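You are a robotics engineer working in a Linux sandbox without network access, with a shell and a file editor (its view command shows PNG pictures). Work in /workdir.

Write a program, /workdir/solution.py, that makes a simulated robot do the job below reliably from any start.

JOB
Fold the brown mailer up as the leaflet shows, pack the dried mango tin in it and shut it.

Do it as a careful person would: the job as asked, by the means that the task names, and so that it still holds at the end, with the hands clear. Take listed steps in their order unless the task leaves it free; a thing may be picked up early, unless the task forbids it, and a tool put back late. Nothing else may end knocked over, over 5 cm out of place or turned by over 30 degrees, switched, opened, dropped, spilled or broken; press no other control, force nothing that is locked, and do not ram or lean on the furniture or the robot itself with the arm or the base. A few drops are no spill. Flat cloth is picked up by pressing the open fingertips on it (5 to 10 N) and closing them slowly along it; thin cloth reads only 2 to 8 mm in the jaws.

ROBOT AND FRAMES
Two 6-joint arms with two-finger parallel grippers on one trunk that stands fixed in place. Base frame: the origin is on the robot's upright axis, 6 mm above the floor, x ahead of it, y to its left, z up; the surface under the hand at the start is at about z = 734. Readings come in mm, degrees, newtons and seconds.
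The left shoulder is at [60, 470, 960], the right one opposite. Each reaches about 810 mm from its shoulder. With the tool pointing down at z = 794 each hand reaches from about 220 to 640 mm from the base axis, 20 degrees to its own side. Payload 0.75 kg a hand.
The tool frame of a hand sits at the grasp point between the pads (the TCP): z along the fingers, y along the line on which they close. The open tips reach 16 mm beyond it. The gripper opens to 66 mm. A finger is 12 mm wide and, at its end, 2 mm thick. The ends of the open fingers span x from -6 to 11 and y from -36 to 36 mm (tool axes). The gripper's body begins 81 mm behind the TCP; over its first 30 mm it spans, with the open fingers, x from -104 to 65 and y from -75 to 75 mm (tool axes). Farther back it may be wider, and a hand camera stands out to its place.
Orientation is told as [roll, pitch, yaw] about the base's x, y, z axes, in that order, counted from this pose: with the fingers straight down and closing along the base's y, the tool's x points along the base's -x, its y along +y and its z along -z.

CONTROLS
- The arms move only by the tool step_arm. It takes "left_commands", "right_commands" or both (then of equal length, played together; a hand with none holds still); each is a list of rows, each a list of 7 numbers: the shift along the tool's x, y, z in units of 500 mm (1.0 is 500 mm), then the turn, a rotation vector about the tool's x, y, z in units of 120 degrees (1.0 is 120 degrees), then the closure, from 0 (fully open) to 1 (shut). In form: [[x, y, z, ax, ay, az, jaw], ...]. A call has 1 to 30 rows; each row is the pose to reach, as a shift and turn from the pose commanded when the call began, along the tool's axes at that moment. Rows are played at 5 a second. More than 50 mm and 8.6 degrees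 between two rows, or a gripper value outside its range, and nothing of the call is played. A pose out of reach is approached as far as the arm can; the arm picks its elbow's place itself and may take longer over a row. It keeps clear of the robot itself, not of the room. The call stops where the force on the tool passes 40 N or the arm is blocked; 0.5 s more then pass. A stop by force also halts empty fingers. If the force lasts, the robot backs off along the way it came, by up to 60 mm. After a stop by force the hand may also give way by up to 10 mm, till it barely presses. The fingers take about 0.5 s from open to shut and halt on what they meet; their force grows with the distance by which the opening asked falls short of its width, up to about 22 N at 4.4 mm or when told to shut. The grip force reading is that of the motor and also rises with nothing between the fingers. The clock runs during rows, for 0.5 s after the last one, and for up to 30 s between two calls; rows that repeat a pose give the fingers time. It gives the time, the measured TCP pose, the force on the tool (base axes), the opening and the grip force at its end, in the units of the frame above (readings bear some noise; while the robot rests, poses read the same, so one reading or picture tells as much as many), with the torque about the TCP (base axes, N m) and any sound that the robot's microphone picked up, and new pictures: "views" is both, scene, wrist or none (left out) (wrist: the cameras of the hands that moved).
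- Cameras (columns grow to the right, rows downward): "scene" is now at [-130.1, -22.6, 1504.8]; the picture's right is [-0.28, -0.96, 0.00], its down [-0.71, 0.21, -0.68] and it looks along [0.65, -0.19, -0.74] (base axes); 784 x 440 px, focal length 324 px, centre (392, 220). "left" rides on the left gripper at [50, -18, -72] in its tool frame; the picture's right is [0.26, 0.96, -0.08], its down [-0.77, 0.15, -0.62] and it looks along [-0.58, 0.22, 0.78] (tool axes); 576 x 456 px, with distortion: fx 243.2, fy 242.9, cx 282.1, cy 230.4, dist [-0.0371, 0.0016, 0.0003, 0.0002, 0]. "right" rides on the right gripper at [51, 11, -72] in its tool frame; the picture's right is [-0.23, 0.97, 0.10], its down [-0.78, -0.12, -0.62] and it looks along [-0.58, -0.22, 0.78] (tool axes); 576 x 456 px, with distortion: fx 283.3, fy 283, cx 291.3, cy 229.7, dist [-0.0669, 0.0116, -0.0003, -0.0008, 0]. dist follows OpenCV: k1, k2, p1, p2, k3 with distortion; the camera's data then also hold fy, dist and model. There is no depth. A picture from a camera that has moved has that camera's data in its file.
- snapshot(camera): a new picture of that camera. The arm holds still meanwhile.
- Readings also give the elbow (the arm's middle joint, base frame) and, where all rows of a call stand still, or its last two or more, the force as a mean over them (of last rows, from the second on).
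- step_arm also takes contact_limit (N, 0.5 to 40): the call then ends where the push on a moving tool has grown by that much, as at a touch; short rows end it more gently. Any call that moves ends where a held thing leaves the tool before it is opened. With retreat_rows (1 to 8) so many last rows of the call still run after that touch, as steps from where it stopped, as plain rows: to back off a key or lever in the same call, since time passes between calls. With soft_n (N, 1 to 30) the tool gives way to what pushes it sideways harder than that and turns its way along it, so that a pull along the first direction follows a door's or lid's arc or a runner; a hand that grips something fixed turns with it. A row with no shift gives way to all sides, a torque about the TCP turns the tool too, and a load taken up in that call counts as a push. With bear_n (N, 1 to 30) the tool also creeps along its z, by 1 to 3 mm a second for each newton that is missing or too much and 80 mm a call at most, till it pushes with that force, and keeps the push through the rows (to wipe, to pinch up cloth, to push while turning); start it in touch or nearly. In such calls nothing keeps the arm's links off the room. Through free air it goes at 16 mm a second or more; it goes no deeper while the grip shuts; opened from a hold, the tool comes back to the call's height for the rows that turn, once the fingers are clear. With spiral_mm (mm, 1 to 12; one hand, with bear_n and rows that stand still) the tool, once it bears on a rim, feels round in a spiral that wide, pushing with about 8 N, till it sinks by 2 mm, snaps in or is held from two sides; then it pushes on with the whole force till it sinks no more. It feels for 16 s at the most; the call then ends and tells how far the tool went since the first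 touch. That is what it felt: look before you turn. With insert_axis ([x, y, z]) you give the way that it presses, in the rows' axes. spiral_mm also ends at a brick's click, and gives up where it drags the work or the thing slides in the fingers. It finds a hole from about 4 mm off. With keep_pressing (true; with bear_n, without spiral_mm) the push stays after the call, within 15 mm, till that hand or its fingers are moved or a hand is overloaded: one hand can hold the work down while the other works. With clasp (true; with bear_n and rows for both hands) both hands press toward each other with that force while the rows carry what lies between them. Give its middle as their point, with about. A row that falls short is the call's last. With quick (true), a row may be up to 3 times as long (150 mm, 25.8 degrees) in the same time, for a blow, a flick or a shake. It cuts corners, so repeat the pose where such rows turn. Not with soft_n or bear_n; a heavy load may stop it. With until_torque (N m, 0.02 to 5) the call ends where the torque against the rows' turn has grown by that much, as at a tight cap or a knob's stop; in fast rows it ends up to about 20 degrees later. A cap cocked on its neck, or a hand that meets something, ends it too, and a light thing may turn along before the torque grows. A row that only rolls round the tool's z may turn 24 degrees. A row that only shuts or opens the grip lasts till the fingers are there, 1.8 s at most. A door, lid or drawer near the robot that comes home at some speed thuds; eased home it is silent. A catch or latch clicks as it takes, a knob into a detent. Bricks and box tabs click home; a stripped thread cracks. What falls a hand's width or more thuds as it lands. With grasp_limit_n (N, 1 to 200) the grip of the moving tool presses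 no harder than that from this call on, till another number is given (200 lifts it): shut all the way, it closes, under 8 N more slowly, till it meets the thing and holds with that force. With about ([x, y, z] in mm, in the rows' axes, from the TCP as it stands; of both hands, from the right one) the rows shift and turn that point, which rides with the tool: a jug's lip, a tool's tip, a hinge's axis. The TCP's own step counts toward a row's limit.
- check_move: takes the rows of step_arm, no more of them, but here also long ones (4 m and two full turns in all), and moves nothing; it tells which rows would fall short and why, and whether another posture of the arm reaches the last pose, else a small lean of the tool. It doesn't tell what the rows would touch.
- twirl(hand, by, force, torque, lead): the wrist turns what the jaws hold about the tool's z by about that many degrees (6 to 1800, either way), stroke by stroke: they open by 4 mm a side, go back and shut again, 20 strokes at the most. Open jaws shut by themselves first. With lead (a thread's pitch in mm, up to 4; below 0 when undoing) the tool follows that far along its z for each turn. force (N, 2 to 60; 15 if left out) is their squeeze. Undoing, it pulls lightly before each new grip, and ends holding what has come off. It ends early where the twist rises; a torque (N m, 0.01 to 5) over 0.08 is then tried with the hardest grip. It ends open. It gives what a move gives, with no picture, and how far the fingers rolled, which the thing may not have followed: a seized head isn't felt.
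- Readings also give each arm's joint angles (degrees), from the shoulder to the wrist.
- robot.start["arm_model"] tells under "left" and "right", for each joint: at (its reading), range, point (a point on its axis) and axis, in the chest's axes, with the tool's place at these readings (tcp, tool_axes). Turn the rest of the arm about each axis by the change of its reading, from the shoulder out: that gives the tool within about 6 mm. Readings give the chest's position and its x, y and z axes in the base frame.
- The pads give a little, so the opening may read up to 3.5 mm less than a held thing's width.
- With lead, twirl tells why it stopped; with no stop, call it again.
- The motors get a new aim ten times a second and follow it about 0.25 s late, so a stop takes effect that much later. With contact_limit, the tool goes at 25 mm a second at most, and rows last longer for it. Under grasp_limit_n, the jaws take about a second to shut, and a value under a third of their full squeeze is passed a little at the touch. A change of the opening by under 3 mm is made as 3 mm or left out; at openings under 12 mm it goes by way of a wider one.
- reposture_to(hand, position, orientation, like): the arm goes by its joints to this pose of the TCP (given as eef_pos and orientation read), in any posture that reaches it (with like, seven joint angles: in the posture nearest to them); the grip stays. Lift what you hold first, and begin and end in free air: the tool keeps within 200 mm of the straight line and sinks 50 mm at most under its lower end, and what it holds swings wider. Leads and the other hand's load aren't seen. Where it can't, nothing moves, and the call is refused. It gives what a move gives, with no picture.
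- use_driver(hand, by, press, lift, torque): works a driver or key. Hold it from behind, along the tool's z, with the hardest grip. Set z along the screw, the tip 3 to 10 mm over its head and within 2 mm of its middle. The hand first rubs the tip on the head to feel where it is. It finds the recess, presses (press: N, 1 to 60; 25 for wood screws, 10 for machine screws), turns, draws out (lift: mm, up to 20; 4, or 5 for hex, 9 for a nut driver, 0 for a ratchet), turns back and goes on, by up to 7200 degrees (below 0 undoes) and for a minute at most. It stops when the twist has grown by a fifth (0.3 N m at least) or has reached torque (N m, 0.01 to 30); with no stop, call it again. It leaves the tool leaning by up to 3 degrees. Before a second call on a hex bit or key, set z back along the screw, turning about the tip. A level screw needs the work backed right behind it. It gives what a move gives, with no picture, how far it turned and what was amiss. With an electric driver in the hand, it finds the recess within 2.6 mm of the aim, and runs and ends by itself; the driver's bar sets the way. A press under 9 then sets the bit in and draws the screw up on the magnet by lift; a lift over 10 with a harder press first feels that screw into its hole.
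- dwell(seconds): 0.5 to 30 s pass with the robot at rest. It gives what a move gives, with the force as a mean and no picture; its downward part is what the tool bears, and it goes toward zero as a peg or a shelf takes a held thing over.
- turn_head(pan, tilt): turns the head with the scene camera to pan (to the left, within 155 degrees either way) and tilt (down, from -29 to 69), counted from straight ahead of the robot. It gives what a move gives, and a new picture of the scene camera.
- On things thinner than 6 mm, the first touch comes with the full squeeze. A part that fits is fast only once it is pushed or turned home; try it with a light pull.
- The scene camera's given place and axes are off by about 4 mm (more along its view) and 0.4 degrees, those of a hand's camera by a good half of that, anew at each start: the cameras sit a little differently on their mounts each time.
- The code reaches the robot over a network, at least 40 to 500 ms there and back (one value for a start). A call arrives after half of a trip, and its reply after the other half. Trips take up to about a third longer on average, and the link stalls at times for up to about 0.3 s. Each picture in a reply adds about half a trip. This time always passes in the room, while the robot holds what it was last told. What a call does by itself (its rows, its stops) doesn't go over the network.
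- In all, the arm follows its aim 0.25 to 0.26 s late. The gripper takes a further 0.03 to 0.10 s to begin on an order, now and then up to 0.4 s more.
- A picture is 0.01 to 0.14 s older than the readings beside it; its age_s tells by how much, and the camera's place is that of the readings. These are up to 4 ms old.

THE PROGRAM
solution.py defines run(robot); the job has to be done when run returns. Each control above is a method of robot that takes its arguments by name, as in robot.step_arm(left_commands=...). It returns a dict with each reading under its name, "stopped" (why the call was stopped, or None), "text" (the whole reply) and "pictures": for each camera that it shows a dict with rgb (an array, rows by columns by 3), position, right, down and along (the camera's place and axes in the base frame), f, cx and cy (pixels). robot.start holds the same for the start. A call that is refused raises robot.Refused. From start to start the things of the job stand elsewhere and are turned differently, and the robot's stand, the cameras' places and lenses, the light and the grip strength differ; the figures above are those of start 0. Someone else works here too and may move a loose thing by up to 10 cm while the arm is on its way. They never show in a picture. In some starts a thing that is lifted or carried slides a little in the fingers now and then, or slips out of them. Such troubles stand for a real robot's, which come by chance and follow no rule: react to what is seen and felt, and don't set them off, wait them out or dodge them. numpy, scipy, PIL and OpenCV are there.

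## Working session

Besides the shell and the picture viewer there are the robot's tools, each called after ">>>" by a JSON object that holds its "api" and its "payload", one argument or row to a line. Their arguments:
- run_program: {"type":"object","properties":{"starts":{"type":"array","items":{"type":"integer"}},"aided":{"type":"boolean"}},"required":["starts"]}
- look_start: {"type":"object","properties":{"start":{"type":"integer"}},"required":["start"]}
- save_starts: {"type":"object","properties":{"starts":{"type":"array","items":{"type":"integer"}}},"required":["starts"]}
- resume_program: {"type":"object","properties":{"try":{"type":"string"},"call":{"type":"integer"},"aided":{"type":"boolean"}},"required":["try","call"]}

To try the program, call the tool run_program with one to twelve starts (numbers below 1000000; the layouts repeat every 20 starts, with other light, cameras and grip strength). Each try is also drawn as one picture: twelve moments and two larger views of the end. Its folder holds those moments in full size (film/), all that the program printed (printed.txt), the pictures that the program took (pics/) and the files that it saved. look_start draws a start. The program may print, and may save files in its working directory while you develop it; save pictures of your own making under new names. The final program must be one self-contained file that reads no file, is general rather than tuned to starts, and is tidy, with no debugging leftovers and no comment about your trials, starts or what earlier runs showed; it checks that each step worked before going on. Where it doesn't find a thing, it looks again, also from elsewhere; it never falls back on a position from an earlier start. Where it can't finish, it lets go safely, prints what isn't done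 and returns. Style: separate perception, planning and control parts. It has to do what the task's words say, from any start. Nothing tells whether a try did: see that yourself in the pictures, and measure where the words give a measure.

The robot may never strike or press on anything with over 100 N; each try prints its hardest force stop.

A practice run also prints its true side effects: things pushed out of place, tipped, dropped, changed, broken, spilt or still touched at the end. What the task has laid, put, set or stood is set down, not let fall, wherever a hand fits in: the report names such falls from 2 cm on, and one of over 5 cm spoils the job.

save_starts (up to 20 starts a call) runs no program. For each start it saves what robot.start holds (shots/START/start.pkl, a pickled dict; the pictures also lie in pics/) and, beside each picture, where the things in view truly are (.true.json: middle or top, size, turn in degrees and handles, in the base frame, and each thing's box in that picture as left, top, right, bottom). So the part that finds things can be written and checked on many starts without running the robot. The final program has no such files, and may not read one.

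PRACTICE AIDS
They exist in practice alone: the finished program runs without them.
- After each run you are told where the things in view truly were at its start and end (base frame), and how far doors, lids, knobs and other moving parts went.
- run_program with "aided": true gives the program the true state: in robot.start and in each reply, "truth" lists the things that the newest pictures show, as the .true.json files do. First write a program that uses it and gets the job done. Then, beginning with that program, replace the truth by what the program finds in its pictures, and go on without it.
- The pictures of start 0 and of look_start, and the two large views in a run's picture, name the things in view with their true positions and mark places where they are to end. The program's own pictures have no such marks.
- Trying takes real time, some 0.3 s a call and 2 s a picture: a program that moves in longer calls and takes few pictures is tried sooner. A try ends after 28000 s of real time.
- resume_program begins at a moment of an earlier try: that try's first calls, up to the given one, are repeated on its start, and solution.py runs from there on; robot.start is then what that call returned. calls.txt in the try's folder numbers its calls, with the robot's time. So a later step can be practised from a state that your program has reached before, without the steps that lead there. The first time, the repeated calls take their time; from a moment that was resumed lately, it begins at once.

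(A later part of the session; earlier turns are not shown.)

>>> {"api": "run_program", "payload": {
  "starts": [120,121,122,123,124,125,126,127,128,129]
}}

```text
start 120: the program ran to its end; ended at 819 s after 262 calls; force stops 0; side effects: none; picture: runs/112_start120/film.png
truly, at the start (base frame, mm): brown mailer middle [366.0, 130.0, 740.0], turned 48.0 degrees; dried mango tin middle [428.0, -286.0, 756.0], turned -156.0 degrees; brown mailer inside top [363.0, 133.0, 742.0], turned 48.0 degrees; brown mailer back wall middle [304.0, 185.0, 740.0], turned to -0.0 degrees (shut 90.0, open 0.0); brown mailer left outer wall middle [287.0, 42.0, 740.0], turned to -0.0 degrees (shut 90.0, open 0.0); brown mailer left back ear middle [230.0, 101.0, 740.0], turned to 0.0 degrees (shut 90.0, open 0.0); brown mailer front wall middle [427.0, 75.0, 740.0], turned to 0.0 degrees (shut 90.0, open 0.0); brown mailer left wall top middle [267.0, 20.0, 740.0], turned to 0.0 degrees (shut 90.0, open 0.0); brown mailer lid middle [243.0, 240.0, 740.0], turned to -0.0 degrees (shut 90.0, open 0.0); brown mailer right back ear middle [380.0, 268.0, 740.0], turned to 0.0 degrees (shut 90.0, open 0.0); brown mailer right outer wall middle [444.0, 217.0, 740.0], turned to -0.0 degrees (shut 90.0, open 0.0); brown mailer left front ear middle [351.0, -8.0, 740.0], turned to -0.0 degrees (shut 90.0, open 0.0); brown mailer left lid wing middle [176.0, 167.0, 740.0], turned to 0.0 degrees (shut 90.0, open 0.0); brown mailer left inner wall middle [247.0, -2.0, 740.0], turned to 0.0 degrees (shut 90.0, open 0.0); brown mailer right wall top middle [464.0, 240.0, 740.0], turned to 0.0 degrees (shut 90.0, open 0.0); brown mailer right front ear middle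 [501.0, 159.0, 740.0], turned to -0.0 degrees (shut 90.0, open 0.0)
truly, at the end (base frame, mm): brown mailer left wall top middle [409.0, 94.0, 793.0], turned to 91.6 degrees (shut 90.0, open 0.0); brown mailer right wall top middle [406.0, -82.0, 793.0], turned to 92.7 degrees (shut 90.0, open 0.0); brown mailer left outer wall middle [409.0, 97.0, 767.0], turned to 89.5 degrees (shut 90.0, open 0.0); brown mailer right outer wall middle [406.0, -85.0, 767.0], turned to 89.5 degrees (shut 90.0, open 0.0); brown mailer left inner wall middle [409.0, 90.0, 767.0], turned to 87.6 degrees (shut 90.0, open 0.0); brown mailer left lid wing middle [409.0, 86.0, 772.0], turned to 88.8 degrees (shut 90.0, open 0.0); brown mailer right inner wall middle [406.0, -78.0, 767.0], turned to 86.5 degrees (shut 90.0, open 0.0); brown mailer right lid wing middle [406.0, -74.0, 772.0], turned to 88.8 degrees (shut 90.0, open 0.0); brown mailer front wall middle [351.0, 7.0, 767.0], turned to 89.1 degrees (shut 90.0, open 0.0); brown mailer tuck flap middle [354.0, 7.0, 766.0], turned to 88.5 degrees (shut 90.0, open 0.0); brown mailer lid middle [408.0, 6.0, 791.0], turned to 91.0 degrees (shut 90.0, open 0.0)
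truly, parts that move: brown mailer back wall turns from 90 (shut) to 0 (open) degrees: -0 at the start, -0 to 143.9 on the way, 91.4 at the end; brown mailer left outer wall turns from 90 (shut) to 0 (open) degrees: -0 at the start, -0 to 90.5 on the way, 89.5 at the end; brown mailer left back ear turns from 90 (shut) to 0 (open) degrees: 0 at the start, -15.5 to 169 on the way, 89.5 at the end; brown mailer front wall turns from 90 (shut) to 0 (open) degrees: 0 at the start, 0 to 149.5 on the way, 89.1 at the end; brown mailer left wall top turns from 90 (shut) to 0 (open) degrees: 0 at the start, 0 to 94.1 on the way, 91.6 at the end; brown mailer lid turns from 90 (shut) to 0 (open) degrees: -0 at the start, -29.5 to 91 on the way, 91 at the end; brown mailer right back ear turns from 90 (shut) to 0 (open) degrees: 0 at the start, -15.5 to 169.3 on the way, 89.5 at the end; brown mailer right outer wall turns from 90 (shut) to 0 (open) degrees: -0 at the start, -0 to 90.5 on the way, 89.5 at the end
The mailer is folded, packed and shut.

start 121: the program ran to its end; ended at 764 s after 267 calls; force stops 0; side effects: none; picture: runs/112_start121/film.png
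truly, at the start (base frame, mm): brown mailer middle [432.0, 305.0, 732.0], turned 150.0 degrees; dried mango tin middle [296.0, -53.0, 747.0], turned -97.0 degrees; brown mailer inside top [430.0, 302.0, 733.0], turned 150.0 degrees; brown mailer tuck flap middle [312.0, 95.0, 732.0], turned to -0.0 degrees (shut 90.0, open 0.0); brown mailer right front ear middle [375.0, 432.0, 732.0], turned to -0.0 degrees (shut 90.0, open 0.0); brown mailer lid middle [351.0, 162.0, 732.0], turned to -0.0 degrees (shut 90.0, open 0.0); brown mailer right outer wall middle [330.0, 363.0, 732.0], turned to -0.0 degrees (shut 90.0, open 0.0); brown mailer right wall top middle [304.0, 378.0, 732.0], turned to -0.0 degrees (shut 90.0, open 0.0); brown mailer front wall middle [473.0, 377.0, 732.0], turned to 0.0 degrees (shut 90.0, open 0.0); brown mailer right inner wall middle [278.0, 393.0, 732.0], turned to -0.0 degrees (shut 90.0, open 0.0); brown mailer left lid wing middle [436.0, 112.0, 732.0], turned to 0.0 degrees (shut 90.0, open 0.0); brown mailer right lid wing middle [264.0, 210.0, 732.0], turned to 0.0 degrees (shut 90.0, open 0.0); brown mailer right back ear middle [294.0, 290.0, 732.0], turned to 0.0 degrees (shut 90.0, open 0.0); brown mailer back wall middle [391.0, 233.0, 732.0], turned to -0.0 degrees (shut 90.0, open 0.0); brown mailer left back ear middle [489.0, 179.0, 732.0], turned to 0.0 degrees (shut 90.0, open 0.0); brown mailer left front ear middle [570.0, 321.0, 732.0], turned to -0.0 degrees (shut 90.0, open 0.0)
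truly, at the end (base frame, mm): brown mailer left wall top middle [405.0, 90.0, 785.0], turned to 91.6 degrees (shut 90.0, open 0.0); brown mailer right wall top middle [405.0, -86.0, 785.0], turned to 92.6 degrees (shut 90.0, open 0.0); brown mailer left outer wall middle [405.0, 93.0, 759.0], turned to 89.5 degrees (shut 90.0, open 0.0); brown mailer right outer wall middle [405.0, -89.0, 759.0], turned to 89.5 degrees (shut 90.0, open 0.0); brown mailer left inner wall middle [405.0, 86.0, 759.0], turned to 87.6 degrees (shut 90.0, open 0.0); brown mailer left lid wing middle [405.0, 82.0, 763.0], turned to 88.8 degrees (shut 90.0, open 0.0); brown mailer right inner wall middle [405.0, -82.0, 759.0], turned to 86.6 degrees (shut 90.0, open 0.0); brown mailer right lid wing middle [405.0, -78.0, 763.0], turned to 88.8 degrees (shut 90.0, open 0.0); brown mailer front wall middle [348.0, 2.0, 758.0], turned to 89.2 degrees (shut 90.0, open 0.0); brown mailer tuck flap middle [351.0, 2.0, 757.0], turned to 88.3 degrees (shut 90.0, open 0.0); brown mailer lid middle [405.0, 2.0, 783.0], turned to 91.2 degrees (shut 90.0, open 0.0)
truly, parts that move: brown mailer tuck flap turns from 90 (shut) to 0 (open) degrees: -0 at the start, -0 to 130.8 on the way, 88.3 at the end; brown mailer right front ear turns from 90 (shut) to 0 (open) degrees: -0 at the start, -28.3 to 171.5 on the way, 89.5 at the end; brown mailer lid turns from 90 (shut) to 0 (open) degrees: -0 at the start, -27.8 to 91.2 on the way, 91.2 at the end; brown mailer right outer wall turns from 90 (shut) to 0 (open) degrees: -0 at the start, -0 to 90.5 on the way, 89.5 at the end; brown mailer right wall top turns from 90 (shut) to 0 (open) degrees: -0 at the start, -0 to 94.1 on the way, 92.6 at the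 end; brown mailer front wall turns from 90 (shut) to 0 (open) degrees: 0 at the start, 0 to 149.2 on the way, 89.2 at the end; brown mailer right inner wall turns from 90 (shut) to 0 (open) degrees: -0 at the start, -0 to 109.1 on the way, 86.6 at the end; brown mailer left lid wing turns from 90 (shut) to 0 (open) degrees: 0 at the start, 0 to 172 on the way, 88.8 at the end
The mailer is folded, packed and shut.

start 122: the program ran to its end; ended at 859 s after 253 calls; force stops 0; side effects: none; picture: runs/112_start122/film.png
truly, at the start (base frame, mm): brown mailer middle [327.0, 132.0, 747.0], turned -92.0 degrees; dried mango tin middle [304.0, -140.0, 763.0], turned 36.0 degrees; brown mailer inside top [331.0, 131.0, 749.0], turned -92.0 degrees; brown mailer right inner wall middle [320.0, -45.0, 747.0], turned to 0.0 degrees (shut 90.0, open 0.0); brown mailer right wall top middle [321.0, -16.0, 747.0], turned to 0.0 degrees (shut 90.0, open 0.0); brown mailer right outer wall middle [322.0, 14.0, 747.0], turned to -0.0 degrees (shut 90.0, open 0.0); brown mailer right front ear middle [241.0, 22.0, 747.0], turned to -0.0 degrees (shut 90.0, open 0.0); brown mailer right back ear middle [404.0, 16.0, 747.0], turned to 0.0 degrees (shut 90.0, open 0.0); brown mailer front wall middle [244.0, 135.0, 747.0], turned to 0.0 degrees (shut 90.0, open 0.0); brown mailer left outer wall middle [331.0, 249.0, 747.0], turned to -0.0 degrees (shut 90.0, open 0.0); brown mailer left back ear middle [412.0, 241.0, 747.0], turned to 0.0 degrees (shut 90.0, open 0.0); brown mailer left wall top middle [332.0, 279.0, 747.0], turned to 0.0 degrees (shut 90.0, open 0.0); brown mailer back wall middle [410.0, 129.0, 747.0], turned to -0.0 degrees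 (shut 90.0, open 0.0); brown mailer left inner wall middle [333.0, 308.0, 747.0], turned to 0.0 degrees (shut 90.0, open 0.0); brown mailer left front ear middle [249.0, 247.0, 747.0], turned to -0.0 degrees (shut 90.0, open 0.0); brown mailer right lid wing middle [489.0, 27.0, 747.0], turned to 0.0 degrees (shut 90.0, open 0.0)
truly, at the end (base frame, mm): brown mailer right wall top middle [425.0, -90.0, 800.0], turned to 92.8 degrees (shut 90.0, open 0.0); brown mailer left wall top middle [423.0, 86.0, 800.0], turned to 91.2 degrees (shut 90.0, open 0.0); brown mailer right outer wall middle [425.0, -93.0, 774.0], turned to 89.5 degrees (shut 90.0, open 0.0); brown mailer left outer wall middle [423.0, 89.0, 774.0], turned to 89.5 degrees (shut 90.0, open 0.0); brown mailer right inner wall middle [425.0, -86.0, 774.0], turned to 86.4 degrees (shut 90.0, open 0.0); brown mailer right lid wing middle [425.0, -82.0, 779.0], turned to 89.0 degrees (shut 90.0, open 0.0); brown mailer left inner wall middle [423.0, 82.0, 774.0], turned to 88.1 degrees (shut 90.0, open 0.0); brown mailer left lid wing middle [423.0, 78.0, 779.0], turned to 89.5 degrees (shut 90.0, open 0.0); brown mailer front wall middle [367.0, -3.0, 773.0], turned to 89.3 degrees (shut 90.0, open 0.0); brown mailer tuck flap middle [370.0, -3.0, 773.0], turned to 88.1 degrees (shut 90.0, open 0.0); brown mailer lid middle [425.0, -2.0, 798.0], turned to 91.4 degrees (shut 90.0, open 0.0)
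truly, parts that move: brown mailer right inner wall turns from 90 (shut) to 0 (open) degrees: 0 at the start, 0 to 109.1 on the way, 86.4 at the end; brown mailer right wall top turns from 90 (shut) to 0 (open) degrees: 0 at the start, 0 to 94.1 on the way, 92.8 at the end; brown mailer right outer wall turns from 90 (shut) to 0 (open) degrees: -0 at the start, -0 to 90.5 on the way, 89.5 at the end; brown mailer right front ear turns from 90 (shut) to 0 (open) degrees: -0 at the start, -32.5 to 170.5 on the way, 89.5 at the end; brown mailer right back ear turns from 90 (shut) to 0 (open) degrees: 0 at the start, -17.8 to 164.2 on the way, 89.5 at the end; brown mailer front wall turns from 90 (shut) to 0 (open) degrees: 0 at the start, 0 to 150.6 on the way, 89.3 at the end; brown mailer left outer wall turns from 90 (shut) to 0 (open) degrees: -0 at the start, -0 to 90.5 on the way, 89.5 at the end; brown mailer left back ear turns from 90 (shut) to 0 (open) degrees: 0 at the start, -17.8 to 170.5 on the way, 89.5 at the end
The mailer is folded, packed and shut.

start 123: the program ran to its end; ended at 784 s after 254 calls; force stops 0; side effects: none; picture: runs/112_start123/film.png
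truly, at the start (base frame, mm): brown mailer middle [368.0, 124.0, 733.0], turned 42.0 degrees; dried mango tin middle [508.0, -125.0, 749.0], turned -83.0 degrees; brown mailer inside top [365.0, 127.0, 735.0], turned 42.0 degrees; brown mailer back wall middle [313.0, 187.0, 733.0], turned to -0.0 degrees (shut 90.0, open 0.0); brown mailer right back ear middle [398.0, 260.0, 733.0], turned to 0.0 degrees (shut 90.0, open 0.0); brown mailer right lid wing middle [332.0, 314.0, 733.0], turned to 0.0 degrees (shut 90.0, open 0.0); brown mailer left front ear middle [338.0, -11.0, 733.0], turned to -0.0 degrees (shut 90.0, open 0.0); brown mailer lid middle [259.0, 247.0, 733.0], turned to -0.0 degrees (shut 90.0, open 0.0); brown mailer right outer wall middle [456.0, 202.0, 733.0], turned to -0.0 degrees (shut 90.0, open 0.0); brown mailer right wall top middle [478.0, 222.0, 733.0], turned to 0.0 degrees (shut 90.0, open 0.0); brown mailer right inner wall middle [500.0, 241.0, 733.0], turned to 0.0 degrees (shut 90.0, open 0.0); brown mailer left wall top middle [258.0, 27.0, 733.0], turned to 0.0 degrees (shut 90.0, open 0.0); brown mailer left inner wall middle [236.0, 7.0, 733.0], turned to 0.0 degrees (shut 90.0, open 0.0); brown mailer left outer wall middle [280.0, 46.0, 733.0], turned to -0.0 degrees (shut 90.0, open 0.0); brown mailer left back ear middle [230.0, 111.0, 733.0], turned to 0.0 degrees (shut 90.0, open 0.0); brown mailer tuck flap middle [207.0, 306.0, 733.0], turned to -0.0 degrees (shut 90.0, open 0.0)
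truly, at the end (base frame, mm): brown mailer left wall top middle [346.0, 77.0, 786.0], turned to 91.7 degrees (shut 90.0, open 0.0); brown mailer right wall top middle [390.0, -93.0, 786.0], turned to 92.8 degrees (shut 90.0, open 0.0); brown mailer left outer wall middle [345.0, 80.0, 760.0], turned to 89.5 degrees (shut 90.0, open 0.0); brown mailer right outer wall middle [391.0, -96.0, 760.0], turned to 89.5 degrees (shut 90.0, open 0.0); brown mailer left inner wall middle [347.0, 73.0, 760.0], turned to 87.5 degrees (shut 90.0, open 0.0); brown mailer left lid wing middle [347.0, 70.0, 765.0], turned to 88.8 degrees (shut 90.0, open 0.0); brown mailer right lid wing middle [388.0, -85.0, 765.0], turned to 88.8 degrees (shut 90.0, open 0.0); brown mailer right inner wall middle [389.0, -89.0, 760.0], turned to 86.4 degrees (shut 90.0, open 0.0); brown mailer front wall middle [313.0, -22.0, 759.0], turned to 89.0 degrees (shut 90.0, open 0.0); brown mailer lid middle [368.0, -8.0, 784.0], turned to 91.0 degrees (shut 90.0, open 0.0)
truly, parts that move: brown mailer back wall turns from 90 (shut) to 0 (open) degrees: -0 at the start, -0 to 147.1 on the way, 91.4 at the end; brown mailer right back ear turns from 90 (shut) to 0 (open) degrees: 0 at the start, -23.8 to 164.1 on the way, 89.5 at the end; brown mailer right lid wing turns from 90 (shut) to 0 (open) degrees: 0 at the start, 0 to 163.9 on the way, 88.8 at the end; brown mailer left front ear turns from 90 (shut) to 0 (open) degrees: -0 at the start, -36.1 to 171.2 on the way, 89.5 at the end; brown mailer lid turns from 90 (shut) to 0 (open) degrees: -0 at the start, -35.8 to 91 on the way, 91 at the end; brown mailer right outer wall turns from 90 (shut) to 0 (open) degrees: -0 at the start, -0 to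 90.5 on the way, 89.5 at the end; brown mailer right wall top turns from 90 (shut) to 0 (open) degrees: 0 at the start, 0 to 94.1 on the way, 92.8 at the end; brown mailer right inner wall turns from 90 (shut) to 0 (open) degrees: 0 at the start, 0 to 108.7 on the way, 86.4 at the end
The mailer is folded, packed and shut.

start 124: the program ran to its end; ended at 1594 s after 415 calls; force stops 0; side effects: none; picture: runs/112_start124/film.png
truly, at the start (base frame, mm): brown mailer middle [394.0, -13.0, 751.0], turned -46.0 degrees; dried mango tin middle [306.0, -250.0, 767.0], turned 32.0 degrees; brown mailer inside top [396.0, -11.0, 753.0], turned -46.0 degrees; brown mailer right front ear middle [414.0, -151.0, 751.0], turned to -0.0 degrees (shut 90.0, open 0.0); brown mailer right inner wall middle [517.0, -140.0, 751.0], turned to 0.0 degrees (shut 90.0, open 0.0); brown mailer right wall top middle [497.0, -119.0, 751.0], turned to 0.0 degrees (shut 90.0, open 0.0); brown mailer right outer wall middle [476.0, -97.0, 751.0], turned to -0.0 degrees (shut 90.0, open 0.0); brown mailer front wall middle [334.0, -71.0, 751.0], turned to 0.0 degrees (shut 90.0, open 0.0); brown mailer left outer wall middle [311.0, 71.0, 751.0], turned to -0.0 degrees (shut 90.0, open 0.0); brown mailer left wall top middle [291.0, 92.0, 751.0], turned to 0.0 degrees (shut 90.0, open 0.0); brown mailer left front ear middle [257.0, 10.0, 751.0], turned to -0.0 degrees (shut 90.0, open 0.0); brown mailer left inner wall middle [270.0, 113.0, 751.0], turned to 0.0 degrees (shut 90.0, open 0.0); brown mailer left back ear middle [374.0, 124.0, 751.0], turned to 0.0 degrees (shut 90.0, open 0.0); brown mailer right back ear middle [530.0, -36.0, 751.0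], turned to 0.0 degrees (shut 90.0, open 0.0); brown mailer back wall middle [453.0, 45.0, 751.0], turned to -0.0 degrees (shut 90.0, open 0.0); brown mailer left lid wing middle [443.0, 173.0, 751.0], turned to 0.0 degrees (shut 90.0, open 0.0)
truly, at the end (base frame, mm): brown mailer right wall top middle [396.0, -89.0, 804.0], turned to 92.8 degrees (shut 90.0, open 0.0); brown mailer left wall top middle [392.0, 86.0, 804.0], turned to 91.1 degrees (shut 90.0, open 0.0); brown mailer right outer wall middle [396.0, -93.0, 778.0], turned to 89.5 degrees (shut 90.0, open 0.0); brown mailer left outer wall middle [392.0, 89.0, 778.0], turned to 89.5 degrees (shut 90.0, open 0.0); brown mailer right inner wall middle [396.0, -86.0, 778.0], turned to 86.4 degrees (shut 90.0, open 0.0); brown mailer right lid wing middle [396.0, -82.0, 783.0], turned to 88.8 degrees (shut 90.0, open 0.0); brown mailer left inner wall middle [392.0, 82.0, 778.0], turned to 88.2 degrees (shut 90.0, open 0.0); brown mailer left lid wing middle [392.0, 78.0, 783.0], turned to 88.8 degrees (shut 90.0, open 0.0); brown mailer front wall middle [337.0, -3.0, 777.0], turned to 89.2 degrees (shut 90.0, open 0.0); brown mailer tuck flap middle [340.0, -3.0, 777.0], turned to 88.4 degrees (shut 90.0, open 0.0); brown mailer lid middle [394.0, -2.0, 802.0], turned to 91.1 degrees (shut 90.0, open 0.0)
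truly, parts that move: brown mailer right front ear turns from 90 (shut) to 0 (open) degrees: -0 at the start, -29.9 to 169.9 on the way, 89.5 at the end; brown mailer right inner wall turns from 90 (shut) to 0 (open) degrees: 0 at the start, 0 to 108.6 on the way, 86.4 at the end; brown mailer right wall top turns from 90 (shut) to 0 (open) degrees: 0 at the start, 0 to 94.2 on the way, 92.8 at the end; brown mailer right outer wall turns from 90 (shut) to 0 (open) degrees: -0 at the start, -0 to 90.5 on the way, 89.5 at the end; brown mailer front wall turns from 90 (shut) to 0 (open) degrees: 0 at the start, 0 to 149.6 on the way, 89.2 at the end; brown mailer left outer wall turns from 90 (shut) to 0 (open) degrees: -0 at the start, -0 to 90.6 on the way, 89.5 at the end; brown mailer left wall top turns from 90 (shut) to 0 (open) degrees: 0 at the start, -5.3 to 94 on the way, 91.1 at the end; brown mailer left front ear turns from 90 (shut) to 0 (open) degrees: -0 at the start, -29.9 to 172 on the way, 89.5 at the end
Trying to roll the left side over: the side wall does not close round its ears.
Trying to roll the left side over: the mailer is not where it should be.
Trying to roll the left side over: the side wall does not close round its ears.
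The mailer is folded, packed and shut.

start 125: the program ran to its end; ended at 823 s after 255 calls; force stops 0; side effects: none; picture: runs/112_start125/film.png
truly, at the start (base frame, mm): brown mailer middle [377.0, 143.0, 749.0], turned -20.0 degrees; dried mango tin middle [458.0, -100.0, 764.0], turned -47.0 degrees; brown mailer inside top [378.0, 147.0, 750.0], turned -20.0 degrees; brown mailer lid middle [432.0, 298.0, 749.0], turned to -0.0 degrees (shut 90.0, open 0.0); brown mailer back wall middle [405.0, 221.0, 749.0], turned to -0.0 degrees (shut 90.0, open 0.0); brown mailer left lid wing middle [340.0, 332.0, 749.0], turned to 0.0 degrees (shut 90.0, open 0.0); brown mailer tuck flap middle [458.0, 371.0, 749.0], turned to -0.0 degrees (shut 90.0, open 0.0); brown mailer right lid wing middle [526.0, 266.0, 749.0], turned to 0.0 degrees (shut 90.0, open 0.0); brown mailer left back ear middle [299.0, 257.0, 749.0], turned to 0.0 degrees (shut 90.0, open 0.0); brown mailer right back ear middle [510.0, 182.0, 749.0], turned to 0.0 degrees (shut 90.0, open 0.0); brown mailer left outer wall middle [266.0, 182.0, 749.0], turned to -0.0 degrees (shut 90.0, open 0.0); brown mailer right outer wall middle [488.0, 103.0, 749.0], turned to -0.0 degrees (shut 90.0, open 0.0); brown mailer left wall top middle [238.0, 192.0, 749.0], turned to -0.0 degrees (shut 90.0, open 0.0); brown mailer right wall top middle [516.0, 93.0, 749.0], turned to 0.0 degrees (shut 90.0, open 0.0); brown mailer left inner wall middle [211.0, 202.0, 749.0], turned to -0.0 degrees (shut 90.0, open 0.0); brown mailer front wall middle [349.0, 65.0, 749.0], turned to 0.0 degrees (shut 90.0, open 0.0)
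truly, at the end (base frame, mm): brown mailer left wall top middle [406.0, 92.0, 802.0], turned to 91.5 degrees (shut 90.0, open 0.0); brown mailer left outer wall middle [406.0, 95.0, 776.0], turned to 89.5 degrees (shut 90.0, open 0.0); brown mailer right wall top middle [416.0, -84.0, 802.0], turned to 92.7 degrees (shut 90.0, open 0.0); brown mailer left inner wall middle [407.0, 88.0, 776.0], turned to 87.7 degrees (shut 90.0, open 0.0); brown mailer left lid wing middle [407.0, 84.0, 780.0], turned to 88.8 degrees (shut 90.0, open 0.0); brown mailer right outer wall middle [417.0, -87.0, 776.0], turned to 89.5 degrees (shut 90.0, open 0.0); brown mailer right inner wall middle [416.0, -80.0, 775.0], turned to 86.6 degrees (shut 90.0, open 0.0); brown mailer right lid wing middle [416.0, -76.0, 780.0], turned to 88.8 degrees (shut 90.0, open 0.0); brown mailer lid middle [412.0, 4.0, 799.0], turned to 91.0 degrees (shut 90.0, open 0.0); brown mailer front wall middle [355.0, 1.0, 775.0], turned to 89.0 degrees (shut 90.0, open 0.0); brown mailer tuck flap middle [358.0, 1.0, 774.0], turned to 88.5 degrees (shut 90.0, open 0.0)
truly, parts that move: brown mailer lid turns from 90 (shut) to 0 (open) degrees: -0 at the start, -35.9 to 91 on the way, 91 at the end; brown mailer back wall turns from 90 (shut) to 0 (open) degrees: -0 at the start, -0 to 147.3 on the way, 91.4 at the end; brown mailer left lid wing turns from 90 (shut) to 0 (open) degrees: 0 at the start, 0 to 163.3 on the way, 88.8 at the end; brown mailer tuck flap turns from 90 (shut) to 0 (open) degrees: -0 at the start, -0 to 130.7 on the way, 88.5 at the end; brown mailer right lid wing turns from 90 (shut) to 0 (open) degrees: 0 at the start, 0 to 163.3 on the way, 88.8 at the end; brown mailer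 left back ear turns from 90 (shut) to 0 (open) degrees: 0 at the start, -24.3 to 168.8 on the way, 89.5 at the end; brown mailer right back ear turns from 90 (shut) to 0 (open) degrees: 0 at the start, -24.3 to 165.6 on the way, 89.5 at the end; brown mailer left outer wall turns from 90 (shut) to 0 (open) degrees: -0 at the start, -0 to 90.5 on the way, 89.5 at the end
The mailer is folded, packed and shut.

start 126: the program ran to its end; ended at 973 s after 305 calls; force stops 0; side effects: none; picture: runs/112_start126/film.png
truly, at the start (base frame, mm): brown mailer middle [338.0, 115.0, 740.0], turned -112.0 degrees; dried mango tin middle [489.0, -259.0, 755.0], turned 120.0 degrees; brown mailer inside top [341.0, 113.0, 741.0], turned -112.0 degrees; brown mailer front wall middle [261.0, 145.0, 740.0], turned to 0.0 degrees (shut 90.0, open 0.0); brown mailer back wall middle [415.0, 84.0, 740.0], turned to -0.0 degrees (shut 90.0, open 0.0); brown mailer left outer wall middle [381.0, 224.0, 740.0], turned to -0.0 degrees (shut 90.0, open 0.0); brown mailer left front ear middle [303.0, 249.0, 740.0], turned to -0.0 degrees (shut 90.0, open 0.0); brown mailer right outer wall middle [294.0, 6.0, 740.0], turned to -0.0 degrees (shut 90.0, open 0.0); brown mailer right back ear middle [372.0, -20.0, 740.0], turned to 0.0 degrees (shut 90.0, open 0.0); brown mailer left wall top middle [392.0, 252.0, 740.0], turned to 0.0 degrees (shut 90.0, open 0.0); brown mailer left back ear middle [455.0, 189.0, 740.0], turned to 0.0 degrees (shut 90.0, open 0.0); brown mailer right lid wing middle [455.0, -38.0, 740.0], turned to 0.0 degrees (shut 90.0, open 0.0); brown mailer right front ear middle [220.0, 40.0, 740.0], turned to -0.0 degrees (shut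 90.0, open 0.0); brown mailer right inner wall middle [273.0, -50.0, 740.0], turned to 0.0 degrees (shut 90.0, open 0.0); brown mailer right wall top middle [284.0, -22.0, 740.0], turned to 0.0 degrees (shut 90.0, open 0.0); brown mailer left inner wall middle [402.0, 279.0, 740.0], turned to 0.0 degrees (shut 90.0, open 0.0)
truly, at the end (base frame, mm): brown mailer middle [387.0, -1.0, 740.0], turned -90.0 degrees; dried mango tin middle [560.0, -356.0, 755.0], turned 143.0 degrees; brown mailer inside top [391.0, -1.0, 741.0], turned -90.0 degrees; brown mailer left lid wing middle [439.0, 80.0, 852.0], turned to 84.5 degrees (shut 90.0, open 0.0); brown mailer right lid wing middle [439.0, -83.0, 852.0], turned to 84.0 degrees (shut 90.0, open 0.0); brown mailer left wall top middle [386.0, 86.0, 793.0], turned to 91.4 degrees (shut 90.0, open 0.0); brown mailer right wall top middle [387.0, -89.0, 792.0], turned to 92.9 degrees (shut 90.0, open 0.0); brown mailer right front ear middle [355.0, -89.0, 765.0], turned to 89.5 degrees (shut 90.0, open 0.0); brown mailer left outer wall middle [386.0, 90.0, 766.0], turned to 89.5 degrees (shut 90.0, open 0.0); brown mailer right outer wall middle [387.0, -92.0, 766.0], turned to 89.5 degrees (shut 90.0, open 0.0); brown mailer left inner wall middle [386.0, 83.0, 766.0], turned to 87.9 degrees (shut 90.0, open 0.0); brown mailer right inner wall middle [387.0, -85.0, 766.0], turned to 86.4 degrees (shut 90.0, open 0.0); brown mailer right back ear middle [419.0, -89.0, 765.0], turned to 89.5 degrees (shut 90.0, open 0.0); brown mailer tuck flap middle [457.0, -1.0, 917.0], turned to 51.4 degrees (shut 90.0, open 0.0); brown mailer front wall middle [330.0, -1.0, 766.0], turned to 90.1 degrees (shut 90.0, open 0.0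); brown mailer lid middle [457.0, -1.0, 846.0], turned to -13.7 degrees (shut 90.0, open 0.0)
truly, parts that move: brown mailer front wall turns from 90 (shut) to 0 (open) degrees: 0 at the start, 0 to 149.6 on the way, 90.1 at the end; brown mailer back wall turns from 90 (shut) to 0 (open) degrees: -0 at the start, -0 to 144.9 on the way, 89.3 at the end; brown mailer left outer wall turns from 90 (shut) to 0 (open) degrees: -0 at the start, -0 to 90.5 on the way, 89.5 at the end; brown mailer left front ear turns from 90 (shut) to 0 (open) degrees: -0 at the start, -29.4 to 172 on the way, 89.5 at the end; brown mailer right outer wall turns from 90 (shut) to 0 (open) degrees: -0 at the start, -0 to 90.5 on the way, 89.5 at the end; brown mailer right back ear turns from 90 (shut) to 0 (open) degrees: 0 at the start, -18.3 to 163 on the way, 89.5 at the end; brown mailer left wall top turns from 90 (shut) to 0 (open) degrees: 0 at the start, 0 to 94.2 on the way, 91.4 at the end; brown mailer left back ear turns from 90 (shut) to 0 (open) degrees: 0 at the start, -18.3 to 166.9 on the way, 89.5 at the end
Trying to pack the tin: the tin has been moved.
Trying to pack the tin: the move was out of reach.
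Trying to pack the tin: the move was out of reach.
Trying to pack the tin: the move was out of reach.
Trying to pack the tin: the move was out of reach.
Trying to pack the tin: the move was out of reach.
Trying to pack the tin: the move was out of reach.
Trying to pack the tin: the move was out of reach.
Trying to pack the tin: the move was out of reach.
Trying to pack the tin: the move was out of reach.
Trying to pack the tin: the move was out of reach.
Trying to pack the tin: the move was out of reach.
Not done: pack the tin; shut the lid.

start 127: the program ran to its end; ended at 841 s after 274 calls; force stops 0; side effects: none; picture: runs/112_start127/film.png
truly, at the start (base frame, mm): brown mailer middle [455.0, -21.0, 742.0], turned -146.0 degrees; dried mango tin middle [403.0, -338.0, 757.0], turned -154.0 degrees; brown mailer inside top [457.0, -24.0, 743.0], turned -146.0 degrees; brown mailer front wall middle [408.0, 47.0, 742.0], turned to 0.0 degrees (shut 90.0, open 0.0); brown mailer right back ear middle [408.0, -152.0, 742.0], turned to 0.0 degrees (shut 90.0, open 0.0); brown mailer right front ear middle [316.0, -17.0, 742.0], turned to -0.0 degrees (shut 90.0, open 0.0); brown mailer right inner wall middle [309.0, -121.0, 742.0], turned to 0.0 degrees (shut 90.0, open 0.0); brown mailer right lid wing middle [467.0, -214.0, 742.0], turned to 0.0 degrees (shut 90.0, open 0.0); brown mailer right wall top middle [333.0, -104.0, 742.0], turned to 0.0 degrees (shut 90.0, open 0.0); brown mailer right outer wall middle [358.0, -87.0, 742.0], turned to -0.0 degrees (shut 90.0, open 0.0); brown mailer left front ear middle [501.0, 110.0, 742.0], turned to -0.0 degrees (shut 90.0, open 0.0); brown mailer back wall middle [502.0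, -90.0, 742.0], turned to -0.0 degrees (shut 90.0, open 0.0); brown mailer lid middle [548.0, -157.0, 742.0], turned to -0.0 degrees (shut 90.0, open 0.0); brown mailer left outer wall middle [552.0, 45.0, 742.0], turned to -0.0 degrees (shut 90.0, open 0.0); brown mailer tuck flap middle [591.0, -221.0, 742.0], turned to -0.0 degrees (shut 90.0, open 0.0); brown mailer left wall top middle [576.0, 62.0, 742.0], turned to 0.0 degrees (shut 90.0, open 0.0)
truly, at the end (base frame, mm): brown mailer right wall top middle [442.0, -95.0, 794.0], turned to 92.7 degrees (shut 90.0, open 0.0); brown mailer right outer wall middle [442.0, -99.0, 768.0], turned to 89.5 degrees (shut 90.0, open 0.0); brown mailer right inner wall middle [442.0, -91.0, 768.0], turned to 86.5 degrees (shut 90.0, open 0.0); brown mailer right lid wing middle [442.0, -87.0, 773.0], turned to 88.8 degrees (shut 90.0, open 0.0); brown mailer left wall top middle [453.0, 80.0, 795.0], turned to 91.6 degrees (shut 90.0, open 0.0); brown mailer left outer wall middle [453.0, 83.0, 768.0], turned to 89.5 degrees (shut 90.0, open 0.0); brown mailer left inner wall middle [453.0, 76.0, 768.0], turned to 87.6 degrees (shut 90.0, open 0.0); brown mailer left lid wing middle [452.0, 72.0, 773.0], turned to 88.8 degrees (shut 90.0, open 0.0); brown mailer front wall middle [391.0, -4.0, 768.0], turned to 89.0 degrees (shut 90.0, open 0.0); brown mailer tuck flap middle [394.0, -4.0, 767.0], turned to 88.5 degrees (shut 90.0, open 0.0); brown mailer lid middle [448.0, -8.0, 792.0], turned to 91.0 degrees (shut 90.0, open 0.0)
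truly, parts that move: brown mailer front wall turns from 90 (shut) to 0 (open) degrees: 0 at the start, 0 to 150.5 on the way, 89 at the end; brown mailer right back ear turns from 90 (shut) to 0 (open) degrees: 0 at the start, -22.4 to 167.8 on the way, 89.5 at the end; brown mailer right front ear turns from 90 (shut) to 0 (open) degrees: -0 at the start, -33 to 169.8 on the way, 89.5 at the end; brown mailer right inner wall turns from 90 (shut) to 0 (open) degrees: 0 at the start, 0 to 108.9 on the way, 86.5 at the end; brown mailer right lid wing turns from 90 (shut) to 0 (open) degrees: 0 at the start, 0 to 165.3 on the way, 88.8 at the end; brown mailer right wall top turns from 90 (shut) to 0 (open) degrees: 0 at the start, 0 to 94.2 on the way, 92.7 at the end; brown mailer right outer wall turns from 90 (shut) to 0 (open) degrees: -0 at the start, -0 to 90.5 on the way, 89.5 at the end; brown mailer left front ear turns from 90 (shut) to 0 (open) degrees: -0 at the start, -33 to 171.6 on the way, 89.5 at the end
The mailer is folded, packed and shut.

start 128: the program ran to its end; ended at 1162 s after 258 calls; force stops 1, the hardest at 40 N; side effects: none; picture: runs/112_start128/film.png
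truly, at the start (base frame, mm): brown mailer middle [464.0, 144.0, 733.0], turned -26.0 degrees; dried mango tin middle [390.0, -71.0, 748.0], turned 117.0 degrees; brown mailer inside top [465.0, 147.0, 734.0], turned -26.0 degrees; brown mailer left wall top middle [331.0, 207.0, 733.0], turned to -0.0 degrees (shut 90.0, open 0.0); brown mailer left inner wall middle [304.0, 220.0, 733.0], turned to -0.0 degrees (shut 90.0, open 0.0); brown mailer left outer wall middle [358.0, 194.0, 733.0], turned to -0.0 degrees (shut 90.0, open 0.0); brown mailer front wall middle [428.0, 69.0, 733.0], turned to 0.0 degrees (shut 90.0, open 0.0); brown mailer left back ear middle [398.0, 266.0, 733.0], turned to 0.0 degrees (shut 90.0, open 0.0); brown mailer left front ear middle [327.0, 118.0, 733.0], turned to -0.0 degrees (shut 90.0, open 0.0); brown mailer right front ear middle [530.0, 22.0, 733.0], turned to -0.0 degrees (shut 90.0, open 0.0); brown mailer left lid wing middle [446.0, 336.0, 733.0], turned to 0.0 degrees (shut 90.0, open 0.0); brown mailer back wall middle [499.0, 219.0, 733.0], turned to -0.0 degrees (shut 90.0, open 0.0); brown mailer lid middle [534.0, 292.0, 733.0], turned to -0.0 degrees (shut 90.0, open 0.0); leaflet middle [681.0, -124.0, 864.0], turned -138.0 degrees; brown mailer right outer wall middle [570.0, 93.0, 733.0], turned to -0.0 degrees (shut 90.0, open 0.0); brown mailer right wall top middle [597.0, 80.0, 733.0], turned to 0.0 degrees (shut 90.0, open 0.0)
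truly, at the end (base frame, mm): brown mailer middle [386.0, 22.0, 733.0], turned -91.0 degrees; dried mango tin middle [441.0, -369.0, 748.0], turned 49.0 degrees; brown mailer inside top [390.0, 22.0, 734.0], turned -91.0 degrees; brown mailer left inner wall middle [389.0, 199.0, 733.0], turned to -0.0 degrees (shut 90.0, open 0.0); brown mailer left wall top middle [389.0, 169.0, 733.0], turned to 0.1 degrees (shut 90.0, open 0.0); brown mailer right inner wall middle [383.0, -155.0, 733.0], turned to -0.0 degrees (shut 90.0, open 0.0); brown mailer left front ear middle [351.0, 110.0, 762.0], turned to 89.9 degrees (shut 90.0, open 0.0); brown mailer left outer wall middle [388.0, 140.0, 733.0], turned to 0.3 degrees (shut 90.0, open 0.0); brown mailer right wall top middle [384.0, -125.0, 733.0], turned to 0.0 degrees (shut 90.0, open 0.0); brown mailer right front ear middle [348.0, -65.0, 762.0], turned to 88.3 degrees (shut 90.0, open 0.0); brown mailer left back ear middle [466.0, 133.0, 746.0], turned to -1.2 degrees (shut 90.0, open 0.0); brown mailer right outer wall middle [384.0, -95.0, 733.0], turned to 0.1 degrees (shut 90.0, open 0.0); brown mailer right back ear middle [448.0, -68.0, 767.0], turned to 86.9 degrees (shut 90.0, open 0.0); brown mailer left lid wing middle [537.0, 118.0, 791.0], turned to 0.1 degrees (shut 90.0, open 0.0); brown mailer front wall middle [325.0, 23.0, 758.0], turned to 79.4 degrees (shut 90.0, open 0.0); brown mailer right lid wing middle [533.0, -79.0, 791.0], turned to 0.2 degrees (shut 90.0, open 0.0)
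truly, parts that move: brown mailer left wall top turns from 90 (shut) to 0 (open) degrees: -0 at the start, -0 to 0.1 on the way, 0.1 at the end; brown mailer left inner wall turns from 90 (shut) to 0 (open) degrees: -0 at the start, -0 to -0 on the way, -0 at the end; brown mailer left outer wall turns from 90 (shut) to 0 (open) degrees: -0 at the start, -0 to 1.4 on the way, 0.3 at the end; brown mailer front wall turns from 90 (shut) to 0 (open) degrees: 0 at the start, -0.1 to 145.2 on the way, 79.4 at the end; brown mailer left back ear turns from 90 (shut) to 0 (open) degrees: 0 at the start, -7.6 to 0.1 on the way, -1.2 at the end; brown mailer left front ear turns from 90 (shut) to 0 (open) degrees: -0 at the start, -19.8 to 172 on the way, 89.9 at the end; brown mailer right front ear turns from 90 (shut) to 0 (open) degrees: -0 at the start, -19.8 to 171.5 on the way, 88.3 at the end; brown mailer left lid wing turns from 90 (shut) to 0 (open) degrees: 0 at the start, 0 to 0.1 on the way, 0.1 at the end
Trying to raise the front and back walls: the move was stopped in row 10 (right hand): the force on the tool passed its limit at 40 N (the readings are from after the stop); the commanded pose is now the measured one.
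Trying to raise the front and back walls: the move was out of reach.
Trying to raise the front and back walls: the move was out of reach.
Trying to raise the front and back walls: the move was out of reach.
Trying to raise the front and back walls: the move was out of reach.
Trying to raise the front and back walls: the move was out of reach.
Trying to raise the front and back walls: the move was out of reach.
Trying to raise the front and back walls: the move was out of reach.
Trying to raise the front and back walls: the move was out of reach.
Trying to raise the front and back walls: the move was out of reach.
Trying to raise the front and back walls: the move was out of reach.
Trying to raise the front and back walls: the move was out of reach.
Not done: raise the front and back walls; fold the left back ear in; get the left side off the table; roll the left side over; press the left side home; get the right side off the table; roll the right side over; press the right side home; fold the left wing; fold the right wing; pack the tin; shut the lid.

start 129: the program ran to its end; ended at 830 s after 268 calls; force stops 0; side effects: none; picture: runs/112_start129/film.png
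truly, at the start (base frame, mm): brown mailer middle [458.0, 161.0, 742.0], turned -170.0 degrees; dried mango tin middle [356.0, -138.0, 758.0], turned 133.0 degrees; brown mailer inside top [459.0, 157.0, 744.0], turned -170.0 degrees; brown mailer right lid wing middle [391.0, -19.0, 742.0], turned to 0.0 degrees (shut 90.0, open 0.0); brown mailer right back ear middle [363.0, 61.0, 742.0], turned to 0.0 degrees (shut 90.0, open 0.0); brown mailer lid middle [488.0, 0.0, 742.0], turned to -0.0 degrees (shut 90.0, open 0.0); brown mailer tuck flap middle [502.0, -77.0, 742.0], turned to -0.0 degrees (shut 90.0, open 0.0); brown mailer right front ear middle [333.0, 222.0, 742.0], turned to -0.0 degrees (shut 90.0, open 0.0); brown mailer right outer wall middle [343.0, 140.0, 742.0], turned to -0.0 degrees (shut 90.0, open 0.0); brown mailer back wall middle [473.0, 80.0, 742.0], turned to -0.0 degrees (shut 90.0, open 0.0); brown mailer front wall middle [443.0, 243.0, 742.0], turned to 0.0 degrees (shut 90.0, open 0.0); brown mailer right wall top middle [313.0, 135.0, 742.0], turned to 0.0 degrees (shut 90.0, open 0.0); brown mailer right inner wall middle [284.0, 130.0, 742.0], turned to 0.0 degrees (shut 90.0, open 0.0); brown mailer left lid wing middle [585.0, 16.0, 742.0], turned to 0.0 degrees (shut 90.0, open 0.0); brown mailer left front ear middle [554.0, 262.0, 742.0], turned to -0.0 degrees (shut 90.0, open 0.0); brown mailer left outer wall middle [574.0, 182.0, 742.0], turned to -0.0 degrees (shut 90.0, open 0.0)
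truly, at the end (base frame, mm): brown mailer right wall top middle [410.0, -90.0, 795.0], turned to 92.8 degrees (shut 90.0, open 0.0); brown mailer left wall top middle [406.0, 86.0, 795.0], turned to 91.8 degrees (shut 90.0, open 0.0); brown mailer right outer wall middle [410.0, -93.0, 769.0], turned to 89.5 degrees (shut 90.0, open 0.0); brown mailer left outer wall middle [406.0, 89.0, 769.0], turned to 89.5 degrees (shut 90.0, open 0.0); brown mailer right inner wall middle [410.0, -86.0, 769.0], turned to 86.5 degrees (shut 90.0, open 0.0); brown mailer right lid wing middle [410.0, -82.0, 774.0], turned to 89.3 degrees (shut 90.0, open 0.0); brown mailer left inner wall middle [406.0, 82.0, 769.0], turned to 87.5 degrees (shut 90.0, open 0.0); brown mailer left lid wing middle [406.0, 78.0, 774.0], turned to 88.8 degrees (shut 90.0, open 0.0); brown mailer front wall middle [351.0, -3.0, 768.0], turned to 89.2 degrees (shut 90.0, open 0.0); brown mailer tuck flap middle [354.0, -3.0, 768.0], turned to 88.3 degrees (shut 90.0, open 0.0); brown mailer lid middle [408.0, -2.0, 793.0], turned to 91.2 degrees (shut 90.0, open 0.0)
truly, parts that move: brown mailer right lid wing turns from 90 (shut) to 0 (open) degrees: 0 at the start, 0 to 172 on the way, 89.3 at the end; brown mailer right back ear turns from 90 (shut) to 0 (open) degrees: 0 at the start, -13.4 to 166.2 on the way, 89.5 at the end; brown mailer lid turns from 90 (shut) to 0 (open) degrees: -0 at the start, -27.5 to 91.2 on the way, 91.2 at the end; brown mailer tuck flap turns from 90 (shut) to 0 (open) degrees: -0 at the start, -0 to 128.4 on the way, 88.3 at the end; brown mailer right front ear turns from 90 (shut) to 0 (open) degrees: -0 at the start, -24.3 to 172 on the way, 89.5 at the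 end; brown mailer right outer wall turns from 90 (shut) to 0 (open) degrees: -0 at the start, -0 to 90.5 on the way, 89.5 at the end; brown mailer back wall turns from 90 (shut) to 0 (open) degrees: -0 at the start, -0 to 142.8 on the way, 91.2 at the end; brown mailer front wall turns from 90 (shut) to 0 (open) degrees: 0 at the start, 0 to 147.5 on the way, 89.2 at the end
Trying to put the tin aside: the tin is not to be seen.
The mailer is folded, packed and shut.
```

```bash
cd /workdir && ls runs/112_start128 && ls runs/112_start128/pics | wc -l && head -c 1500 runs/112_start128/calls.txt; echo; cat dev/harness.py; cat dev/truth.py
```

```text
calls.txt
film
film.png
pics
printed.txt
solution.py
302
1 3.5 s step_arm
2 4.8 s turn_head
3 5.8 s step_arm
4 25.6 s step_arm
5 26.5 s step_arm
6 28.7 s step_arm
7 29.6 s step_arm
8 31.9 s step_arm
9 32.9 s step_arm
10 35.0 s step_arm
11 37.7 s step_arm
12 42.1 s step_arm
13 43.3 s step_arm
14 45.2 s step_arm
15 46.9 s step_arm
16 52.8 s step_arm
17 53.8 s step_arm
18 59.4 s step_arm
19 60.3 s step_arm
20 62.1 s step_arm
21 63.6 s step_arm
22 68.3 s step_arm
23 70.0 s step_arm
24 73.7 s step_arm
25 74.5 s step_arm
26 79.3 s step_arm
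27 80.1 s step_arm
28 82.0 s step_arm
29 83.5 s step_arm
30 86.8 s step_arm
31 88.6 s step_arm
32 92.2 s step_arm
33 93.1 s step_arm
34 97.9 s step_arm
35 98.8 s step_arm
36 100.7 s step_arm
37 102.3 s step_arm
38 105.7 s step_arm
39 107.3 s step_arm
40 111.1 s step_arm
41 112.0 s step_arm
42 116.6 s step_arm
43 117.4 s step_arm
44 119.3 s step_arm
45 120.8 s step_arm
46 124.0 s step_arm
47 125.7 s step_arm
48 129.3 s step_arm
49 130.2 s step_arm
50 135.1 s step_arm
51 136.0 s step_arm
52 137.8 s step_arm
53 139.3 s step_arm
54 142.6 s step_arm
55 144.2 s step_arm
56 148.3 s step_arm
57 149.1 s step_arm
58 153.8 s step_arm
59 154.7 s step_arm
60 156.7 s step_arm
61 158.6 s step_arm
62 160.3 s step_arm
63 166.2 s step_arm
64 168.9 s step_arm
65 169.8 s step_arm
66 179.3 s step_arm
67 180.2 s step_arm
68 182.0 s step_arm
69 183.0 s step_arm
70 184.7 s step_arm
71 190.6 s step_arm
72 193.1 s step_arm
73 193.9 s step_arm
74 202.3 s step_arm
75 206.3 s step_arm
76 207.1 s step_arm
77 233.2 s step_arm
78 234
# ---------------- development harness (not part of the final program)
import pickle,os,sys,traceback,time
from copy import deepcopy
class Tap:
    verbose=False
    def __init__(s,robot,n=0): s._r=robot; s.start=robot.start; s.Refused=robot.Refused; s.n=n; s.log={}; s.keep(robot.start); s.job=None
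    def keep(s,r): s.last=r; s.log[s.n]={**{k:v for k,v in r.items() if k not in('pictures','arm_model')},'v2':1,'v3':1,'pics':list(r.get('pictures') or [])}
    def snap(s):
        j=s.job
        if j:
            b=dict(j.belief.__dict__); b['P']=b['P'].copy(); b['x']=b['x'].copy(); b['last_tip']=dict(b['last_tip']); b['site']=b['site'] and b['site'].__dict__
            s.log[s.n]['state']=(b,{h:deepcopy(d.__dict__) for h,d in j.arms.drives.items()},{k:(('M',v.state) if isinstance(v,Mailer) else ('V',deepcopy(v))) for k,v in j.__dict__.items() if k not in('robot','belief','arms','eyes','plan') and not callable(v)})
    def __getattr__(s,name):
        def f(**k):
            s.snap(); quiet=k.get('views')
            if Tap.verbose>=2 and name=='step_arm' and not quiet: k['views']='scene' if Tap.verbose==2 else 'both'
            r=getattr(s._r,name)(**k); s.n+=1; s.keep(r); s.log[s.n]['call']=(name,k)
            for l in r['text'].split('\n'):
                if any(w in l for w in('sound','heard','leant','out of reach','stopped','click')): print('   !',s.n,l[:170])
            if Tap.verbose and name=='step_arm' and not quiet:
                j=s.job; m=j.mailer
                def one(h):
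                    p,R=j.belief.true_pose(h,read_joints(r,h)); w=r[h+'_width']; I=lambda v:','.join(str(int(round(x))) for x in v)
                    e=(p-j.belief.true_pose(h,s.aims[h])[0])@m.axes if h in s.__dict__.get('aims',{}) else 0*p
                    return f"{h[0]}({I(m.local(p+SIDE[h]*R[:,1]*w/2))})e({I(e)})w{w:.0f} F({I(np.array(r[h+'_wrist_force'])@m.axes)})"
                note(*[one(h) for h in HANDS if h+'_commands' in k ])
            return r
        return f
TAP=None
_rows=Drive.rows
def _rw(self,steps):
    if TAP and len(steps): TAP.__dict__.setdefault('aims',{})[self.hand]=steps[-1][0]
    return _rows(self,steps)
Drive.rows=_rw
def note(*a):
    print(f"#{TAP.n} {TAP.last['time']:.0f}s",*a,'|',true_text(TAP.last))
def belief_text(m): return f"[{m.origin[0]:.0f} {m.origin[1]:.0f} {m.origin[2]+1.5:.0f} y{wrap(m.yaw):.0f}] "+' '.join(f'{short(n)}{m[n]:.0f}' if m[n]>0 else f'{short(n)}({m[n]:.0f})' for n in list(PANEL)[1:] if abs(m[n])>2)
_track=Eyes.track
def _tr(self,*a,**k):
    try: f=_track(self,*a,**k)
    except Setback as e: note('LOOK FAILED',e); raise
    note(f'look q{f.quality:.2f}',belief_text(self.belief.mailer)); return f
Eyes.track=_tr
_att=Job.attempt
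def _at(self,step):
    print(f'STEP #{TAP.n} {TAP.last["time"]:.0f}s {step.name}'); _att(self,step)
    m=self.mailer; a=true_angles(TAP.last)
    print('  =>',true_text(TAP.last) if a else belief_text(m),'WRONG '*any(abs(m[n]-a[n])>9 for n in a)+' '.join(f'{short(n)}{m[n]:.0f}' for n in a if abs(m[n]-a[n])>9))
Job.attempt=_at
def restore(j,log,n):
    b,_,o=log[n]['state']; d=log[n-(0 if 'v2' in log[n] else 1)]['state'][1]; j.belief.__dict__.update(deepcopy(b))
    if b['site']: j.belief.site=Site.__new__(Site); j.belief.site.__dict__.update(b['site'])
    for h in HANDS:
        j.arms.drives[h].__dict__.update(d[h])
        if 'v3' not in log[n]: dr=j.arms.drives[h]; dr.assume(dr.q+JOINT_SAG+JOINT_FRICTION*dr.sense+dr.load)
        if log[n]['stopped'] and 'v2' not in log[n]: j.arms.drives[h].anchor(log[n])
    for k,(t,v) in o.items(): setattr(j,k,Mailer(v) if t=='M' else v)
def run(robot):
    global TAP
    np.set_printoptions(suppress=True,precision=1,linewidth=200)
    TAP=Tap(robot,RESUME[1] if RESUME else 0)
    try:
        j=TAP.job=Job(TAP)
        if RESUME: restore(j,pickle.load(open(f'/workdir/runs/{RESUME[0]}/log.pkl','rb')),RESUME[1])
        main(j)
    except Exception: print(''.join(l+'\n' for l in traceback.format_exc().split('\n')[4:] if '^^' not in l))
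    TAP.snap(); pickle.dump(TAP.log,open('log.pkl','wb')); print(' '*2500)
TRUE_NAME={'front wall':'front','back wall':'back','lid':'lid','tuck flap':'tuck'}
for _s,_n in((-1,'left'),(1,'right')):
    TRUE_NAME.update({f'{_n} {a}':(b,_s) for a,b in(('front ear','front ear'),('back ear','back ear'),('lid wing','wing'),('outer wall','outer'),('wall top','top'),('inner wall','inner'))})
def short(n): return n[:2] if isinstance(n,str) else {'front ear':'fe','back ear':'be'}.get(n[0],n[0][0])+'-+'[n[1]>0]
def true_thing(r,name):
    for t in r.get('truth') or []:
        if t['name']==name: return t
def true_angles(r): return {TRUE_NAME[t['name'][13:]]:t['now'] for t in r.get('truth') or [] if 'now' in t and t['name'][13:] in TRUE_NAME}
def true_pose(r):
    t=true_thing(r,'brown mailer')
    return t and np.array([*t['centre'][:2],t['centre'][2]-1.5,t['yaw']])
def true_text(r):
    t=true_thing(r,'brown mailer'); a=true_angles(r)
    return (f"[{t['centre'][0]:.0f} {t['centre'][1]:.0f} {t['centre'][2]:.0f} y{t['yaw']:.0f} t{t['tilt']:.0f}] " if t else '')+' '.join(f'{short(n)}{a[n]:.0f}' if a[n]>0 else f'{short(n)}({a[n]:.0f})' for n in PANEL if n in a and abs(a[n])>2)
```

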